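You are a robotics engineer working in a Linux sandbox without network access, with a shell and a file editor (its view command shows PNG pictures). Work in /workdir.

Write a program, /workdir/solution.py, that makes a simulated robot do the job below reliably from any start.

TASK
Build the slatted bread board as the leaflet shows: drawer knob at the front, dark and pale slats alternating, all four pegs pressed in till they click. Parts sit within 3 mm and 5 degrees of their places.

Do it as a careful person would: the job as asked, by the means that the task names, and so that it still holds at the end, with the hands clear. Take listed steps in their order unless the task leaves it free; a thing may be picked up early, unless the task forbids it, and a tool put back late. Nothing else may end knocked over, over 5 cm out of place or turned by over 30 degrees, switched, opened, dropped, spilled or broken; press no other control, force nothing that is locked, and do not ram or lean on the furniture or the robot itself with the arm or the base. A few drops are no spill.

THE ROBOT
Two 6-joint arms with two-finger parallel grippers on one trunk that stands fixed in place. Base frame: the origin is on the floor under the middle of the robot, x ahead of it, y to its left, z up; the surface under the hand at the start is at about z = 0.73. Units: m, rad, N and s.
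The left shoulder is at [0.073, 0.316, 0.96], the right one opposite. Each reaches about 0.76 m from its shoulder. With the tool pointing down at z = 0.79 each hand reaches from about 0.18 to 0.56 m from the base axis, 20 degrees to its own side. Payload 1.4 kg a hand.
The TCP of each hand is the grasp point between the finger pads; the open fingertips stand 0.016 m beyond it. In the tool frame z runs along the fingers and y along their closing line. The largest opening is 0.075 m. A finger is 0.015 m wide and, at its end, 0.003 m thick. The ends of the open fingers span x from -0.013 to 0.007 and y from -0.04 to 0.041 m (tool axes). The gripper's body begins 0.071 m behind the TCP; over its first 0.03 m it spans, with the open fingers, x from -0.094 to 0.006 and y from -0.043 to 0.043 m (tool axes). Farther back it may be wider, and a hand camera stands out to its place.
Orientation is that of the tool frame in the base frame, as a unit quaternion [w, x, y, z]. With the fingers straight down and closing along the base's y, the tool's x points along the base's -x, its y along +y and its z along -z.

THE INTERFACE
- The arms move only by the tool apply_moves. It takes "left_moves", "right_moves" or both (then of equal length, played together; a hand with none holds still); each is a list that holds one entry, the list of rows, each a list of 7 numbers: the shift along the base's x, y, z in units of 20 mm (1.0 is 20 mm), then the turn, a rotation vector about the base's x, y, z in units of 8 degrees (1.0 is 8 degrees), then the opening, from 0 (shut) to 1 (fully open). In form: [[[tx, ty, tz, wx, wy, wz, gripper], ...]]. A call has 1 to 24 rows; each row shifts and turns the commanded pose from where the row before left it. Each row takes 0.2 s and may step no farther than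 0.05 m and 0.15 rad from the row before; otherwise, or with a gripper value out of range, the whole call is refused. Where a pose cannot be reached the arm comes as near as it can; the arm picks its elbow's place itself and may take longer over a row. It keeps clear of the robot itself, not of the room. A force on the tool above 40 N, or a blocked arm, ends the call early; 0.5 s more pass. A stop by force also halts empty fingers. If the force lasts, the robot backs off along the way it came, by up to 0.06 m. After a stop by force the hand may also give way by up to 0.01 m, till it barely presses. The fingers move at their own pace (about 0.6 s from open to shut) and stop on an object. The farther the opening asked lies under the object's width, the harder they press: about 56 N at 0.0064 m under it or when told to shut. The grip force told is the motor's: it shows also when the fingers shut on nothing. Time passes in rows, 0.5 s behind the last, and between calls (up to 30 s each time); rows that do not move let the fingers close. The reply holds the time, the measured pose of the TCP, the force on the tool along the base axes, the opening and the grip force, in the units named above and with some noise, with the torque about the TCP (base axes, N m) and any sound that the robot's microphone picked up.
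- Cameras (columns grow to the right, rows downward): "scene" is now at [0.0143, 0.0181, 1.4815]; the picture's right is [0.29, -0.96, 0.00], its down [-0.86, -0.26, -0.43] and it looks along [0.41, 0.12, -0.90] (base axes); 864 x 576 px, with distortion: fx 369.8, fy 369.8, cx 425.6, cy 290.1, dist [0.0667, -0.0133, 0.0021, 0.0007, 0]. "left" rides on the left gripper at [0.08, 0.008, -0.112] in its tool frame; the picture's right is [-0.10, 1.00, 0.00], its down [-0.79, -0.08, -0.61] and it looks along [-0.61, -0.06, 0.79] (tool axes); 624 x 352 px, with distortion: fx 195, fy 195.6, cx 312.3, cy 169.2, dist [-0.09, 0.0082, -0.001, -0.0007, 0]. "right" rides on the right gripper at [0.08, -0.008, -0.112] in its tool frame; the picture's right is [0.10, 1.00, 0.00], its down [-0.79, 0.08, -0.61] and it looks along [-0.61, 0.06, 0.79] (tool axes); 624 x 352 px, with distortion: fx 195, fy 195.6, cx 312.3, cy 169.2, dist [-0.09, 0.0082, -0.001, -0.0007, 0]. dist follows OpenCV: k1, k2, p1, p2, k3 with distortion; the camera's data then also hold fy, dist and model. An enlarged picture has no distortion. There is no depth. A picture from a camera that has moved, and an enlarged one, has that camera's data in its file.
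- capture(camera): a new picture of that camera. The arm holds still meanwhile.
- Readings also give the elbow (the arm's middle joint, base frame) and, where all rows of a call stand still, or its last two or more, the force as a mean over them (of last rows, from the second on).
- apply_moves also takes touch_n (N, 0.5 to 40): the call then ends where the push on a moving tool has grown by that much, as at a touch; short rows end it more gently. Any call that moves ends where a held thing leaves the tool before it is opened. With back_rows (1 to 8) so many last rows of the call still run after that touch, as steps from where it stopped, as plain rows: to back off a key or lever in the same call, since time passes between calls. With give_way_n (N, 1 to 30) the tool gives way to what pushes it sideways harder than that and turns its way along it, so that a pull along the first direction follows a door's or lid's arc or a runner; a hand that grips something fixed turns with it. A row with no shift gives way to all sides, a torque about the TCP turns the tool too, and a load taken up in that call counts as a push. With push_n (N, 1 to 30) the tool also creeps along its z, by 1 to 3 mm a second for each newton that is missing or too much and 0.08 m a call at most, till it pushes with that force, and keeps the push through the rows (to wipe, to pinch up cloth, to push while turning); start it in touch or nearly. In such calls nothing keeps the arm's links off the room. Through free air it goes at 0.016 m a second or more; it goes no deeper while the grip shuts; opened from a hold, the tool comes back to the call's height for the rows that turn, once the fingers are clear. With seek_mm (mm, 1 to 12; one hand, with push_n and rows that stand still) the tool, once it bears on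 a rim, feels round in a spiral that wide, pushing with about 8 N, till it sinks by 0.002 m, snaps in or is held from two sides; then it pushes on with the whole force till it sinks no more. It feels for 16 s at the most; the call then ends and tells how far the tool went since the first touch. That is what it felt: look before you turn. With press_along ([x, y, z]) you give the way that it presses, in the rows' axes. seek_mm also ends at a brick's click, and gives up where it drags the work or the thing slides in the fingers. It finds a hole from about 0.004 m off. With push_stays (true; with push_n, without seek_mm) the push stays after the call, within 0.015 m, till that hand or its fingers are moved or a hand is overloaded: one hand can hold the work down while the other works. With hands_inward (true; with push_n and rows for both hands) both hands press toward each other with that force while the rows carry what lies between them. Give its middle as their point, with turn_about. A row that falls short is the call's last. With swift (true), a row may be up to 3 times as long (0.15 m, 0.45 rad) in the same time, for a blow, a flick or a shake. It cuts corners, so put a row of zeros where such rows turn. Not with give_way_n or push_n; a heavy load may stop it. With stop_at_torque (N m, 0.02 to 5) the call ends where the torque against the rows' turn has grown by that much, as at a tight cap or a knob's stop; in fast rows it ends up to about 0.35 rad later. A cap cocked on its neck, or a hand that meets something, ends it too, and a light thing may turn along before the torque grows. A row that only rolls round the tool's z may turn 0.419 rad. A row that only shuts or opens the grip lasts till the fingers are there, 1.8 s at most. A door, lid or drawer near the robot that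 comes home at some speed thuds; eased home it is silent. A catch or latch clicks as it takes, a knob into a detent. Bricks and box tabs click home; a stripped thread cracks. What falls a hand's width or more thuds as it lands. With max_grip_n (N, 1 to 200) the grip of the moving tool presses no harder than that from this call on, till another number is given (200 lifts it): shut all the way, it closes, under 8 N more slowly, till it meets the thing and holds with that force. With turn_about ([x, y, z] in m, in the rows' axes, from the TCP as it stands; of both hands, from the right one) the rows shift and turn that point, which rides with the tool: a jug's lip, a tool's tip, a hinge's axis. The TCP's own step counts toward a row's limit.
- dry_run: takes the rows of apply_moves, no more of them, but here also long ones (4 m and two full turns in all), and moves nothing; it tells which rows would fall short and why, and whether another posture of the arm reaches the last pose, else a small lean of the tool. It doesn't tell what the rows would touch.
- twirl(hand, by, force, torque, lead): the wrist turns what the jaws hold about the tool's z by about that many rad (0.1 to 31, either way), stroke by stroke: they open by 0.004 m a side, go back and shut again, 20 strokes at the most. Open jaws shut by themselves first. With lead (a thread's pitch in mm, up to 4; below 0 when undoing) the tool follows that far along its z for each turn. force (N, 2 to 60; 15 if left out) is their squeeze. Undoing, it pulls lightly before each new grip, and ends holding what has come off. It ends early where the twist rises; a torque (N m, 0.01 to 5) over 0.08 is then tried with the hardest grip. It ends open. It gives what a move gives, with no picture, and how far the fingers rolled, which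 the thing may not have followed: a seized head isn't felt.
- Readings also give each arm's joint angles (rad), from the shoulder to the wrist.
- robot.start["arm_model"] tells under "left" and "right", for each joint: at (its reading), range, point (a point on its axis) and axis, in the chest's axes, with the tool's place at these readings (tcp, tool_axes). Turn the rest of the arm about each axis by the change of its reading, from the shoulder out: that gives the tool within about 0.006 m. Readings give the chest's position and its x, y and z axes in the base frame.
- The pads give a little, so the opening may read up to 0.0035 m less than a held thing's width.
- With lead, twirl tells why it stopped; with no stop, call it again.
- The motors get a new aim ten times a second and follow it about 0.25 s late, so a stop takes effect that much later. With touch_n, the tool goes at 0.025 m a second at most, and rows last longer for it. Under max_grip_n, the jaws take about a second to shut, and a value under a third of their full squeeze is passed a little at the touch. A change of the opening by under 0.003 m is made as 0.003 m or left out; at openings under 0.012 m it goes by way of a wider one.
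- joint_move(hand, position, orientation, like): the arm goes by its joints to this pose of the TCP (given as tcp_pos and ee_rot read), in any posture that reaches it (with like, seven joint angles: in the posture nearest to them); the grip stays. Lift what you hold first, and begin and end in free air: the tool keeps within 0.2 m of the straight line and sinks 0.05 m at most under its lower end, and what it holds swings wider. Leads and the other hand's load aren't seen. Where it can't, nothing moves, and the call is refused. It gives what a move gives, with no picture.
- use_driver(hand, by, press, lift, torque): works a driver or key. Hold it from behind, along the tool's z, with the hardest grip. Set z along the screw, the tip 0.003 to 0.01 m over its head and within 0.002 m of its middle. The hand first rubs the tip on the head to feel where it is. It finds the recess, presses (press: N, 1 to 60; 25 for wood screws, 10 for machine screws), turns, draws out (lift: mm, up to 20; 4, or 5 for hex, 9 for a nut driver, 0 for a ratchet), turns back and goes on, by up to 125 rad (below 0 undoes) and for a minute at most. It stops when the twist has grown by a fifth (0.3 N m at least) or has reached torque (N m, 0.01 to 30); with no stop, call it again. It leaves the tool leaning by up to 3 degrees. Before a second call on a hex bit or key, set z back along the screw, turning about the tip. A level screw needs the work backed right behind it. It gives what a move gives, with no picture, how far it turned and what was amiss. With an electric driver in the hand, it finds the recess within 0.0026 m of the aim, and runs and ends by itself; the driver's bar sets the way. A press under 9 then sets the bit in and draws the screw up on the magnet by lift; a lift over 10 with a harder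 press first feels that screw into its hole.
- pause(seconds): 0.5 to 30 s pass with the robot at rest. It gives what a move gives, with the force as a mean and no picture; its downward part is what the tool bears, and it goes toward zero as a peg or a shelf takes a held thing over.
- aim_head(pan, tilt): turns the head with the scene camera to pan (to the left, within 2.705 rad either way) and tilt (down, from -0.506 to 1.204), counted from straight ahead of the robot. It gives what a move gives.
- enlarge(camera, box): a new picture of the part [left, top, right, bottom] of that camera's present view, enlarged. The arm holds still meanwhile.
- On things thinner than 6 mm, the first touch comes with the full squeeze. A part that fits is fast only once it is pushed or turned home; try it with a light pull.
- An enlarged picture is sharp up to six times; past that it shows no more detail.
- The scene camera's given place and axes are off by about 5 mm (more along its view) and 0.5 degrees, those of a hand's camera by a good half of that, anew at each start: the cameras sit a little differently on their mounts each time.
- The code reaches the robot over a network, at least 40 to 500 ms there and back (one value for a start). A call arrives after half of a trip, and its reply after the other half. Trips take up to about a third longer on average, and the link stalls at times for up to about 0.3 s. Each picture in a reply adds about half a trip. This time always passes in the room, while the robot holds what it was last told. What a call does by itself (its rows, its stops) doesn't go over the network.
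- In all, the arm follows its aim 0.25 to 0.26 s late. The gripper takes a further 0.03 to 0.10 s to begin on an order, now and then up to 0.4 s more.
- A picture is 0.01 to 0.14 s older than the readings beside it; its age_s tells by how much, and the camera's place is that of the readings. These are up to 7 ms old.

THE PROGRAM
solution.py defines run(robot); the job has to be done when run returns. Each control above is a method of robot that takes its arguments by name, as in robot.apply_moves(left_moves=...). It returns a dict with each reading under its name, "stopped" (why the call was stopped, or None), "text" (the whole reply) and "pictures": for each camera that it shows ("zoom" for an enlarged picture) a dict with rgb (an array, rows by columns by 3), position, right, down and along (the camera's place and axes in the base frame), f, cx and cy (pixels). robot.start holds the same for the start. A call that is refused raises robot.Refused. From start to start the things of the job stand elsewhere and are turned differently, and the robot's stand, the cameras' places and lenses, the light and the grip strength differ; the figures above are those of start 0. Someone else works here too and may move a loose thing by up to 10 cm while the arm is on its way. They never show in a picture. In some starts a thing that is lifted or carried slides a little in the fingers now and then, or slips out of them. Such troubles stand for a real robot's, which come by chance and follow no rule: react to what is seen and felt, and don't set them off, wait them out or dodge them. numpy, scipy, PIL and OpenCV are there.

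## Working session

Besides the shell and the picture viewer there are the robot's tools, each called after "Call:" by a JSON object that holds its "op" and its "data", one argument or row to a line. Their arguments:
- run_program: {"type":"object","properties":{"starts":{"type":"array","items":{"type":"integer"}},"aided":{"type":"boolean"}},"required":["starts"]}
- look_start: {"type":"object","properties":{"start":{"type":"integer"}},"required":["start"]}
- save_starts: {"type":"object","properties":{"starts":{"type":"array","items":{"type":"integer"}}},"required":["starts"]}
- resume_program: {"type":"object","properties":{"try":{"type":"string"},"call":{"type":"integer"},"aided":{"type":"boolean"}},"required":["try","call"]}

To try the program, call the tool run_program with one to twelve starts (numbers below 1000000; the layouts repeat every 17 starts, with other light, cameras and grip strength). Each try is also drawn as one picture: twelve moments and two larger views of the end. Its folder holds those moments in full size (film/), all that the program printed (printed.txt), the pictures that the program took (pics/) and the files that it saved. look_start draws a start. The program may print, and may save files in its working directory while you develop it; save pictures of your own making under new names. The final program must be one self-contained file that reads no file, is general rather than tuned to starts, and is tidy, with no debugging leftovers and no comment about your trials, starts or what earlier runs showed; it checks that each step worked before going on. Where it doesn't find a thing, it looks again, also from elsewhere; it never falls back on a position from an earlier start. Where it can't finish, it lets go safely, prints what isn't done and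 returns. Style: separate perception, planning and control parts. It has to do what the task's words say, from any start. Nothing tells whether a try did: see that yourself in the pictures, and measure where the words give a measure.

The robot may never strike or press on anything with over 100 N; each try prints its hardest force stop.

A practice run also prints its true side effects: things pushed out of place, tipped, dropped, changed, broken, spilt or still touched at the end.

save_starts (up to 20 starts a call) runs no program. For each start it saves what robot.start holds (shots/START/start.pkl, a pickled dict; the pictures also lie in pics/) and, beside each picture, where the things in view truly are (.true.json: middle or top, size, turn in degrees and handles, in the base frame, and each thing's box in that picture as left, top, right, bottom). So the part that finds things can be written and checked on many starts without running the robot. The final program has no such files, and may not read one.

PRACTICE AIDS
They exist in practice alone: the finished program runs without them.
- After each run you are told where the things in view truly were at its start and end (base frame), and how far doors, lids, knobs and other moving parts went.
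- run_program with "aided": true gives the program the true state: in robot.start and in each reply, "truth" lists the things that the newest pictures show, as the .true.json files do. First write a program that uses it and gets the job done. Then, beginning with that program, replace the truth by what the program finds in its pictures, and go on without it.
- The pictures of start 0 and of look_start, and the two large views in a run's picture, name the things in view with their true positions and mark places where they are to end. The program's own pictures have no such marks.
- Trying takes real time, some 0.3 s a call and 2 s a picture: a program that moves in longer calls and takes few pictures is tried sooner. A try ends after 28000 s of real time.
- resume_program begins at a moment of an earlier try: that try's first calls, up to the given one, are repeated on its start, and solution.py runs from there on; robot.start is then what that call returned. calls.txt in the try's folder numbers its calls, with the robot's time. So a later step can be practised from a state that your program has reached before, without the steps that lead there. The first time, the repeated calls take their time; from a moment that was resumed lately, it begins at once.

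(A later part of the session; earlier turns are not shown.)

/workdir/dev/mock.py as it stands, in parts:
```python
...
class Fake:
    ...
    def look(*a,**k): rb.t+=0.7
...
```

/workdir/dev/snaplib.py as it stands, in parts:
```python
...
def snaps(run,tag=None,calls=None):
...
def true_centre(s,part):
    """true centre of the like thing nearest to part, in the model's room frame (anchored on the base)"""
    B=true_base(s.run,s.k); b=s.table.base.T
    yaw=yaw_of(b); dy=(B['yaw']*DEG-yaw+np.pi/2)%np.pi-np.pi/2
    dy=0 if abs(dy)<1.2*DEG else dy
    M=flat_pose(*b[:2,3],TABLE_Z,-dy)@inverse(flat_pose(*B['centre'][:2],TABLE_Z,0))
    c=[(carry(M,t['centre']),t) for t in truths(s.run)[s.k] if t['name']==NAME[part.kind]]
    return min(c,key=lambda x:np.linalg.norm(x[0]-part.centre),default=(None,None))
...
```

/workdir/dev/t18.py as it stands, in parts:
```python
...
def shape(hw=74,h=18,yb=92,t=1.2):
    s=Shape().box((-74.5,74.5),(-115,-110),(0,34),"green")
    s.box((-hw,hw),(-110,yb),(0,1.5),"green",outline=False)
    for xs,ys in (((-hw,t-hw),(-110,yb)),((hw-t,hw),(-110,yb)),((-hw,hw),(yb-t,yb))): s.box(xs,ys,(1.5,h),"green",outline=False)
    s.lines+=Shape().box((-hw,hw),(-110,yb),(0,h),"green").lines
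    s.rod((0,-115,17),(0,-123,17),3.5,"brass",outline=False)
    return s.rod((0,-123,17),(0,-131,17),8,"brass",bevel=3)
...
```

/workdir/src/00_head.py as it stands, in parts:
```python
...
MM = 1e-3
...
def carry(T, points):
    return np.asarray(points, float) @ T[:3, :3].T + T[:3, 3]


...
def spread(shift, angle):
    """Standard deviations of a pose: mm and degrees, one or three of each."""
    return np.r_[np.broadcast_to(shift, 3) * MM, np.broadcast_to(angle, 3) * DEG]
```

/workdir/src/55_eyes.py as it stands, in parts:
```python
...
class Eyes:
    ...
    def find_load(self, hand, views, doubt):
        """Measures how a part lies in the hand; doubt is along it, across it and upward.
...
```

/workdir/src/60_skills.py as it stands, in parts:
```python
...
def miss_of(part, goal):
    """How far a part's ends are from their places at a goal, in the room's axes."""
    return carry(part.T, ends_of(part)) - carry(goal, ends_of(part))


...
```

```bash
cd /workdir/dev; cat > t98.py <<'E'
# pivot check at is_below with the hand's view only
from snaplib import *
for run in sys.argv[1:]:
    S,L=pickle.load(open(f'/workdir/runs/{run}/log.pkl','rb')); out=[]
    for s in snaps(run,'is_below'):
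        hand=s.args[0]; part=hand.load; goal=s.args[1]
        if part.kind in('peg','keeper'): continue
        pics=[L[k][2]['pictures']['zoom'] for k in (s.k,)]
        class R:
            def enlarge(self,**k): return L[s.k][2]
        hand.robot=R()
        try: view=s.eyes.look(hand,bent=True)
        except Setback: continue
        before=miss_of(part,goal)[:,2]/MM; loc=part.local.copy()
        s.eyes.find_load(hand,[view],spread((1,0.4,0.6),(0.3,2.5,0.3)))
        after=miss_of(part,goal)[:,2]/MM
        s.k+=1; c,t=true_centre(s,part); th=s.args[2]/MM
        bad=t is not None and t['tilt']>=3
        flag=after.max()>th+3
        if bad or flag or after.max()>th+1.5: print(run[-2:],s.k,part.kind,'thr %.1f'%th,'before',before.round(1),'after',after.round(1),'true z %.1f t%d'%((c[2]-carry(goal,np.mean(part.shape.bounds,0))[2])/MM,t['tilt']),'FLAG' if flag else '', 'old-ok' if before.max()<th else '')
        else: out.append(round(after.max()-th,1))
    print(run,'rest',*out)
E
cat ../tmp/snap81.txt; python3 t98.py 015_start69 015_start76 013_start63 013_start52
```

```text
69 110 back thr 27.5 before [28.8 29.2] after [28.7 29.6] true z 26.9 t5  
69 130 back thr 2.8 before [-0.4  0.7] after [-4.1  5.8] true z -0.1 t1 FLAG old-ok
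69 164 drawer thr 4.0 before [4.3 4.9] after [13.1 -0.4] true z 5.9 t5 FLAG 
69 209 dark thr 2.3 before [1.4 2. ] after [0.6 3.6] true z 6.9 t4  old-ok
69 305 dark thr 2.3 before [0.9 1.2] after [-1.2  5.6] true z 7.8 t3 FLAG old-ok
69 332 dark thr 2.3 before [-2.5 -2.8] after [ 0.2 -4.6] true z 4.7 t3  old-ok
69 402 pale thr 2.3 before [6.8 8. ] after [ 3.5 10.2] true z 5.9 t4 FLAG 
015_start69 rest -0.9 -2.1 -3.2 -4.2 -4.9 -1.9 -2.3 -1.1 -0.7 -2.2 -1.3 0.4
76 106 back thr 2.5 before [4.7 9.4] after [ 2.8 11.5] true z 7.9 t3 FLAG 
76 109 back thr 2.5 before [4.8 9.1] after [ 2.9 11.2] true z 7.9 t3 FLAG 
76 120 back thr 27.8 before [28.4 28.7] after [28.  29.1] true z 27.9 t5  
76 141 back thr 3.1 before [0.1 2.1] after [-3.7  6.2] true z 0.9 t1 FLAG old-ok
76 171 drawer thr 26.0 before [23.5 23.8] after [34.3 19.4] true z 26.9 t5 FLAG old-ok
76 258 dark thr 2.3 before [7.4 8.2] after [7.3 8.3] true z 11.8 t0 FLAG 
015_start76 rest -2.2 -1.4 -1.2 -0.7 -5.0 0.3 -4.1 -0.4 -2.2 -0.7 -2.6 -1.7 -1.6
63 167 back thr 27.5 before [30.1 29.1] after [29.6 29.6] true z 28.9 t4  
63 185 back thr 2.8 before [-1.5 -0.4] after [-5.2  4.6] true z -0.1 t0  old-ok
63 243 dark thr 2.3 before [0.8 4. ] after [-1.4  8.4] true z 6.9 t4 FLAG 
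63 255 dark thr 2.6 before [0.9 2.7] after [-1.3  7.2] true z 6.9 t4 FLAG 
63 351 dark thr 2.3 before [0.1 2.8] after [-1.8  9.5] true z 6.8 t4 FLAG 
63 379 dark thr 2.3 before [2.2 1.6] after [1.4 3.4] true z 6.7 t4  old-ok
63 407 dark thr 2.3 before [0.3 0.6] after [-0.   1.5] true z 6.6 t4  old-ok
013_start63 rest -1.3 -1.5 -1.4 -3.3 -0.2 -0.6 -0.6 -1.3
52 135 back thr 2.5 before [6.  6.6] after [ 2.3 11.6] true z 7.0 t0 FLAG 
52 138 back thr 2.5 before [-0.7 -0.1] after [-4.1  4.5] true z 1.0 t0  old-ok
52 240 dark thr 2.3 before [12.5 11. ] after [13.4  9.6] true z 12.0 t2 FLAG 
52 273 dark thr 2.3 before [ 9.8 12.3] after [ 8.9 12.9] true z 12.0 t1 FLAG 
52 309 pale thr 2.3 before [8.4 6.7] after [9.2 5.4] true z 5.9 t4 FLAG 
52 321 pale thr 2.6 before [12.4 11.6] after [12.7 11.1] true z 11.9 t1 FLAG 
52 381 pale thr 2.3 before [11.1 12.8] after [10.5 13.3] true z 12.0 t1 FLAG 
013_start52 rest -0.9 -1.2 -1.0 -3.5 -2.4 -2.2 -1.6 -0.9 -3.4 -2.5 -2.5 -0.9
```

```bash
cd /workdir; ls; wc -l src/*.py; cat build.sh; ps aux | grep python | head
```

```text
bak
build.sh
dev
pics
runs
shots
snaps
solution.py
src
start0
tmp
   106 src/00_head.py
   174 src/10_shapes.py
   343 src/20_fit.py
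   329 src/25_find.py
    73 src/27_table.py
   132 src/30_arm.py
   389 src/40_plan.py
   163 src/50_control.py
   315 src/55_eyes.py
   494 src/60_skills.py
   263 src/70_job.py
  2781 total
#!/bin/bash
# usage: build.sh [dev [extra.py]]
cd /workdir; cat src/*.py > solution.py
if [ "$1" = dev ]; then cat dev/tail.py $2 >> solution.py; fi
python3 -c "compile(open('/workdir/solution.py').read(),'s','exec')"
agent    11760  0.0  0.0   4320  2680 ?        S    21:11   0:00 grep python
```

```bash
cd /workdir; cat src/55_eyes.py
```

```text
# ---------------------------------------------------------------------------
# Perception: taking pictures and keeping the table's model in step with them
# ---------------------------------------------------------------------------

WIDE_VIEW, TIP_VIEW = (60, 0, 564, 283), (222, 100, 402, 201)
FINE = (3 * MM, 1.9 * MM)
PADS = pose((0, 0, 10 * MM))
SLID = spread((1, 0.6, 6), (2, 6, 3))


class Eyes:
    def __init__(self, robot, hands, table):
        self.robot, self.hands, self.table = robot, hands, table
        self.scene, self.lens, self.board_seen = None, None, None
        self.tiles, self.doubted = [], []

    def aim_head(self, pan, tilt):
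        self.robot.aim_head(pan=pan, tilt=tilt)
        self.lens = self.robot.capture(camera="scene")["pictures"]["scene"]
        self.scene = Frame(camera_pose(self.lens))

    def scene_view(self, low, high):
        """An enlarged picture of a part of the table."""
        corners = [(x, y, z) for x, y in itertools.product(*zip(low, high)) for z in (TABLE_Z, 0.79)]
        uv = View(self.lens, self.scene).project(np.array(corners))[0]
        size = np.array(self.lens["rgb"].shape[1::-1])
        box = np.r_[np.maximum(uv.min(0) - 4, 0), np.minimum(uv.max(0) + 4, size)]
        picture = self.robot.enlarge(camera="scene", box=box.tolist())["pictures"]["zoom"]
        return View(picture, self.scene)

    def scene_tiles(self):
        low, high = self.table.area
        ys = np.linspace(low[1], high[1], 5)
        return [self.scene_view((low[0], a), (high[0], b)) for a, b in zip(ys, ys[1:])]

    def first_survey(self):
        """Finds the mats, the base between them and the parts, and trues up the scene camera on them."""
        table = self.table
        table.bodies.clear()
        finder = Finder(PlanView([self.scene_view(*table.area)], *table.area), table.bodies)
        if len(finder.find("mat", 2, 0.3)) < 2:
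            return False
        table.bound()
        self.tiles = self.scene_tiles()
        finder.plan = PlanView(self.tiles, *table.area)
        if not finder.find("base", 1, 0.45):
            return False
        base, = table.of_kind("base")
        if np.prod([mat.centre[1] - base.centre[1] for mat in table.of_kind("mat")]) > 0:
            return False
        table.base = base
        self.adjust(5 * MM, *FINE)
        finder.plan = PlanView(self.tiles, *table.area)
        finder.find_kit()
        self.adjust(*FINE)
        self.board_seen = base.T
        table.add_racks()
        finder.racks = table.racks
        for body in filter(finder.unsound, table.of_kind(*RACKED)):
            table.bodies.remove(body)
            finder.find_near(body)
        return True

    def adjust(self, *reaches):
        free = {b: leeway(b, 4, 1.5) for b in self.table.bodies}
        Fit(self.tiles, self.table.bodies, {self.scene: spread(5, 0.5), **free}).refine(*reaches)

    def survey(self):
        """Looks anew for loose things that don't show clearly in their places, or that the
        hands keep missing, and for all that is lost."""
        table, shares = self.table, {}
        for body in table.loose("holder", *GRIPS):
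            fit = Fit(self.tiles, table.bodies, {body: leeway(body, 2, 1)}, [body])
            share, count = fit.refine(4 * MM, *FINE).support()
            if (share < 0.62 and count > 3) or body.misses > 1:
                note("gone", body.kind, fit.support(), body.misses, body.centre / MM)
                fit.undo()
                if body.kind != "holder":
                    table.bodies.remove(body)
                    shares[body] = share
        before = list(table.bodies)
        decoys = [body for body in shares if body.misses > 1]
        table.lost += [body for body in shares if body not in decoys]
        finder = Finder(PlanView(self.tiles, *table.area), table.bodies, table.racks, decoys)
        for body in table.lost:
            if finder.lacks(body.kind) and not finder.find_near(body, 0.7):
                if shares.get(body, 0) > 0.5 and not body.misses:
                    finder.restore(body)
        finder.find_kit()
        for body, share in shares.items():
            if share > 0.4 and body.misses < 4 and finder.lacks(body.kind):
                finder.restore(body)
        table.lost = [body for body in table.lost if finder.lacks(body.kind) and body not in table.bodies]
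        for b in table.bodies:
            if b not in before:
                note("found", b.kind, b.centre / MM, yaw_of(b.T) / DEG, b.T[2, :3] / DEG)

    def search(self, hand):
        """Looks for the missing parts in a picture from a hand's camera."""
        table, view = self.table, self.look(hand)
        Finder(PlanView([view], *table.area), table.bodies, table.racks).find_kit()

    def view_table(self, whole):
        """New pictures of the board, or of all the table."""
        corners = self.table.base.corners[:, :2]
        self.tiles = (self.scene_tiles() if whole else
                      [self.scene_view(corners.min(0) - 0.03, corners.max(0) + 0.02)])
        return self.follow_board(whole)

    def stray_of(self, part):
        """How far a part of the board is seen to lie from where it is thought to."""
        fit = Fit(self.tiles, self.table.bodies, {part: leeway(part, 3, 1)}, [part])
        share = fit.search(9 * MM, 600).refine(4 * MM, *FINE).support()[0]
        note("check", part.kind, share, fit.strayed()[[0, 1, 5]] / spread(1, 1)[[0, 1, 5]])
        return share

    def support_for(self, part):
        """How well the pictures bear out that a part of the board lies just where it is thought to."""
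        fit = Fit(self.tiles, self.table.bodies, {part: leeway(part, 0.3, 0.1)}, [part])
        share = fit.refine(*FINE).support()[0]
        fit.undo()
        return share

    def follow_board(self, widely):
        """Finds the base again with what is built on it: as last seen, or outward from where it is thought to be."""
        base, board = self.table.base, self.table.board()
        unsettled = "keeper" if any(b.kind == "dark" for b in board) else "drawer"
        loose = [b for b in board if b.kind == unsettled]
        firm = [b for b in board if b not in loose]
        was = base.T
        base.put(self.board_seen)
        best = unmoved = self.try_board(loose)
        trials = [t for t in itertools.product(range(-6, 7), range(-6, 7), range(-6, 7, 3))
                  if np.linalg.norm(t) <= (6 if widely else 1)]
        for x, y, swing in sorted(trials, key=np.linalg.norm):
            base.put(was @ flat_pose(20 * MM * x, 20 * MM * y, 0, 4 * DEG * swing))
            Fit(self.tiles, self.table.bodies, {base: leeway(base, 7, 4)}, firm).search(22 * MM, 1500).refine(5 * MM)
            Fit(self.tiles, self.table.bodies, {base: leeway(base, 3, 1)}, firm).search(8 * MM, 600)
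            best = max(best, self.try_board(loose), key=lambda pair: pair[0])
            if best[0] > 0.62:
                break
        base.put(was if best[0] <= 0.45 else unmoved[1] if unmoved[0] > best[0] - 0.05 else best[1])
        note("board", best[0], offset(was, base.T) / spread(1, 1), offset(self.board_seen, base.T)[[0, 1, 5]] / spread(1, 1)[[0, 1, 5]])
        self.board_seen = base.T
        return best[0] > 0.45

    def try_board(self, loose):
        """How well the pictures bear out the board about where it is put, and where just it is then."""
        base, bodies = self.table.base, self.table.bodies
        searches = [Fit(self.tiles, bodies, {b: leeway(b, 2, 0.6)}, [b]).search(8 * MM, 400) for b in loose]
        free = {b: leeway(b, 1.5, 0.5) for b in [base] + loose}
        fit = Fit(self.tiles, bodies, free, self.table.board())
        share, found = fit.refine(*FINE).support()[0], base.T
        for each in [fit] + searches:
            each.undo()
        note("try", share)
        return share, found

    def fit(self, hand, view, free, measured=None):
        return Fit([view], self.table.bodies + hand.bodies, free, measured)

    def look(self, hand, box=WIDE_VIEW, without=(), bent=False):
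        """Takes a picture and finds the hand's place from what it shows.

        An arm that bears on something is bent: the picture then tells nothing about its joints.
        """
        view = hand.picture(box)
        anchors = [b for b in self.table.bodies if b.trusted and b is not hand.load
                   and b not in without and view.shows(b.probes).any()]
        doubt = 1.3 * hand.model.doubt(hand.reading) + (spread(2, 0.8) if bent else spread(0.6, 0.1))
        trials = []
        for widening in (1, 2.5, 6):
            wider = np.minimum(widening * doubt, np.maximum(2.5 * doubt, spread(8, 2)))
            reach = np.clip(5 * wider[:3].max(), 8 * MM, 40 * MM)
            fit = self.fit(hand, view, {hand.frame: wider}, anchors)
            share, count = fit.search(reach, 1200 if reach < 20 * MM else 3000).refine(
                *[8 * MM] * int(reach > 20 * MM), 4 * MM, *FINE).support()
            merit = share * (count > 15) - 0.1 * (widening > 1 and hand.calibrated)
            trials.append((merit, wider, hand.frame.local))
            if merit <= 0.55:
                note("look?", share, count, fit.strayed() / spread(1, 1))
            fit.undo()
            if count <= 15 and hand.calibrated and widening == 1:
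                return view
            if merit > 0.55:
                break
        merit, doubt, found = max(trials, key=lambda trial: trial[0])
        if merit < 0.45:
            if box is not WIDE_VIEW:
                return view
            hand.model.loosen(4)
            raise Setback("the %s camera doesn't show what it should" % hand.side)
        hand.frame.local = found
        roots = dict.fromkeys(b.chain()[-1] for b in anchors)
        free = {b: leeway(b, 1.5 if b is self.table.base else 1, 0.3) for b in roots}
        fit = self.fit(hand, view, {hand.frame: doubt, **free}, anchors).refine(*FINE)
        seen = hand.frame.T
        fit.undo()
        if not bent:
            hand.model.update(hand.reading, seen, fit.covariance[:6, :6])
        hand.frame.local = seen if bent else hand.model.true(hand.reading)
        return view

    def close_box(self, hand, points):
        """The part of a hand camera's picture that holds some points."""
        uv = View(hand.lens, hand.camera).project(points)[0]
        middle, size = (uv.min(0) + uv.max(0)) / 2, np.array(hand.lens["rgb"].shape[1::-1])
        half = np.clip((np.ptp(uv, axis=0) / size).max() + 0.1, 0.4, 0.8) * size / 2
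        middle = np.clip(middle, half, size - half)
        return np.r_[middle - half, middle + half].tolist()

    def find_fingers(self, hand):
        """Measures where the hand's camera sits against the open fingertips."""
        view, seen = hand.picture(TIP_VIEW), hand.camera.T
        tips = Frame(hand.frame.T)
        fingers = [Body("finger", f.local, tips, f.shape) for f in hand.fingers.values()]
        fit = Fit([view], self.table.bodies + fingers, {tips: spread(3, 0.02)}, fingers)
        if fit.search(9 * MM, 800).refine(3 * MM, 1.5 * MM, 0.8 * MM).support()[0] < 0.6:
            return False
        hand.camera.local = inverse(tips.T) @ seen
        return True

    def find_part(self, hand, view, part, doubt, others=()):
        """Fits a part, with what rides on it, to a hand's picture; tells if that bears it out."""
        fit = Fit([view, *others], self.table.bodies + hand.bodies, {part: doubt},
                  [b for b in self.table.bodies if b is part or (b.trusted and part in b.chain())])
        reach = np.clip(3 * doubt[:3].max() + 0.2 * doubt[3:].max(), 6 * MM, 25 * MM)
        quality, nearby = fit.refine(4 * MM, *FINE).quality(part), part.local
        fit.undo()
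        farther = fit.search(reach, 800).refine(4 * MM, *FINE).quality(part)
        if farther > quality + 0.05:
            quality = farther
        else:
            part.local = nearby
        note("seen", part.kind, quality, farther, fit.strayed() / spread(1, 1))
        if quality < 0.38:
            fit.undo()
        return quality >= 0.38

    def mind_neighbours(self, hand, view):
        """Makes sure that the loose things near a hand are where they are thought to be."""
        for body in self.table.loose(*GRIPS):
            distance = np.linalg.norm((body.probes - hand.frame.T[:3, 3])[:, :2], axis=1).min()
            if distance < 0.16 and body not in self.doubted and view.shows(body.probes).any():
                fit = self.fit(hand, view, {body: leeway(body, 1.5, 0.7)}, [body])
                share, count = fit.refine(4 * MM, *FINE).support()
                fit.undo()
                if share < 0.3 and count >= 12:
                    self.doubted.append(body)
                    raise Setback("a %s has been moved" % body.kind)

    def second_view(self, hand):
        """The board and a hand's load from the scene camera, trued up on the board as it is known."""
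        board = self.table.board()
        points = np.vstack([self.table.base.corners, hand.load.corners + (0.03, 0, 0)])[:, :2]
        view = self.scene_view(points.min(0) - 0.01, points.max(0) + 0.01)
        view.frame = Frame(self.scene.T)
        fit = Fit([view], self.table.bodies + hand.bodies + [hand.arm()],
                  {view.frame: spread(2, 0.02)}, [body for body in board if body.trusted])
        share = fit.search(7 * MM, 400).refine(*FINE).support()[0]
        note("second", fit.support(), fit.strayed()[:3] / MM)
        return [view] if share > 0.45 else []

    def refit(self, hand, views, part):
        """Measures a part of the board in pictures where a hand and its arm may hide some of it."""
        fit = Fit(views, self.table.bodies + hand.bodies + [hand.arm()], {part: leeway(part, 1.5, 0.5)}, [part])
        share = fit.search(6 * MM, 400).refine(4 * MM, *FINE).support()[0]
        note("refit", fit.support(), fit.strayed()[[0, 1, 5]] / spread(1, 1)[[0, 1, 5]])
        if share < 0.5:
            fit.undo()

    def find_load(self, hand, views, doubt):
        """Measures how a part lies in the hand; doubt is along it, across it and upward.

        If the pictures bear that out poorly, the part may have slid down or swung between
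        the pads. Tells whether they leave it believable that the part is where it is put.
        """
        part, closing = hand.load, hand.frame.T[:3, 1]
        along = unit(np.cross(closing, UP))
        hold = Frame(PADS, hand.frame)
        hold.put(pose(hold.T[:3, 3], np.c_[along, closing, np.cross(along, closing)]))
        part.ride_on(hold)
        before = hold.local
        bodies = self.table.bodies + hand.bodies + [hand.arm()]
        fit = Fit(views, bodies, {hold: doubt}, [part])
        reach = max(2.5 * doubt[:3].max() + 0.2 * doubt[4], 5 * MM)
        share, count = fit.search(reach, 1200).refine(4 * MM, *FINE).support()
        best = hold.local if share > 0.3 else before
        note("held", share, [len(e.uv) for e in fit.edges], offset(before, hold.local) / spread(1, 1))
        if share < 0.7:
            hold.local = before @ pose(UP * -5 * MM)
            fit = Fit(views, bodies, {hold: SLID}, [part]).search(25 * MM, 3000)
            if_slid = fit.refine(8 * MM, 4 * MM, *FINE).support()[0]
            note("slid?", if_slid, [len(e.uv) for e in fit.edges], offset(before, hold.local) / spread(1, 1))
            if if_slid > max(share + 0.15, share + 16 / max(count, 1), 0.55):
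                best, share = hold.local, if_slid
        hold.local = best
        part.ride_on(hand.frame)
        return share > 0.25 or count < 40

    def find_depth(self, peg, views, others=()):
        """Finds how deep a peg stands in its hole; gives the share of its edges that is borne out."""
        trials = []
        for z in np.arange(PEG_Z, RAIL_TOP + 6, 3) * MM:
            peg.local[2, 3] = z
            fit = Fit(views, self.table.bodies + list(others), {peg: spread((0.7, 0.7, 1.2), 0.01)}, [peg])
            share, count = fit.refine(*FINE).support()
            trials.append((share * count / (count + 3), peg.local))
            fit.undo()
        share, best = max(trials, key=lambda trial: trial[0])
        peg.local[2, 3] = best[2, 3]
        note("depth", share, best[:3, 3] / MM)
        return share
```

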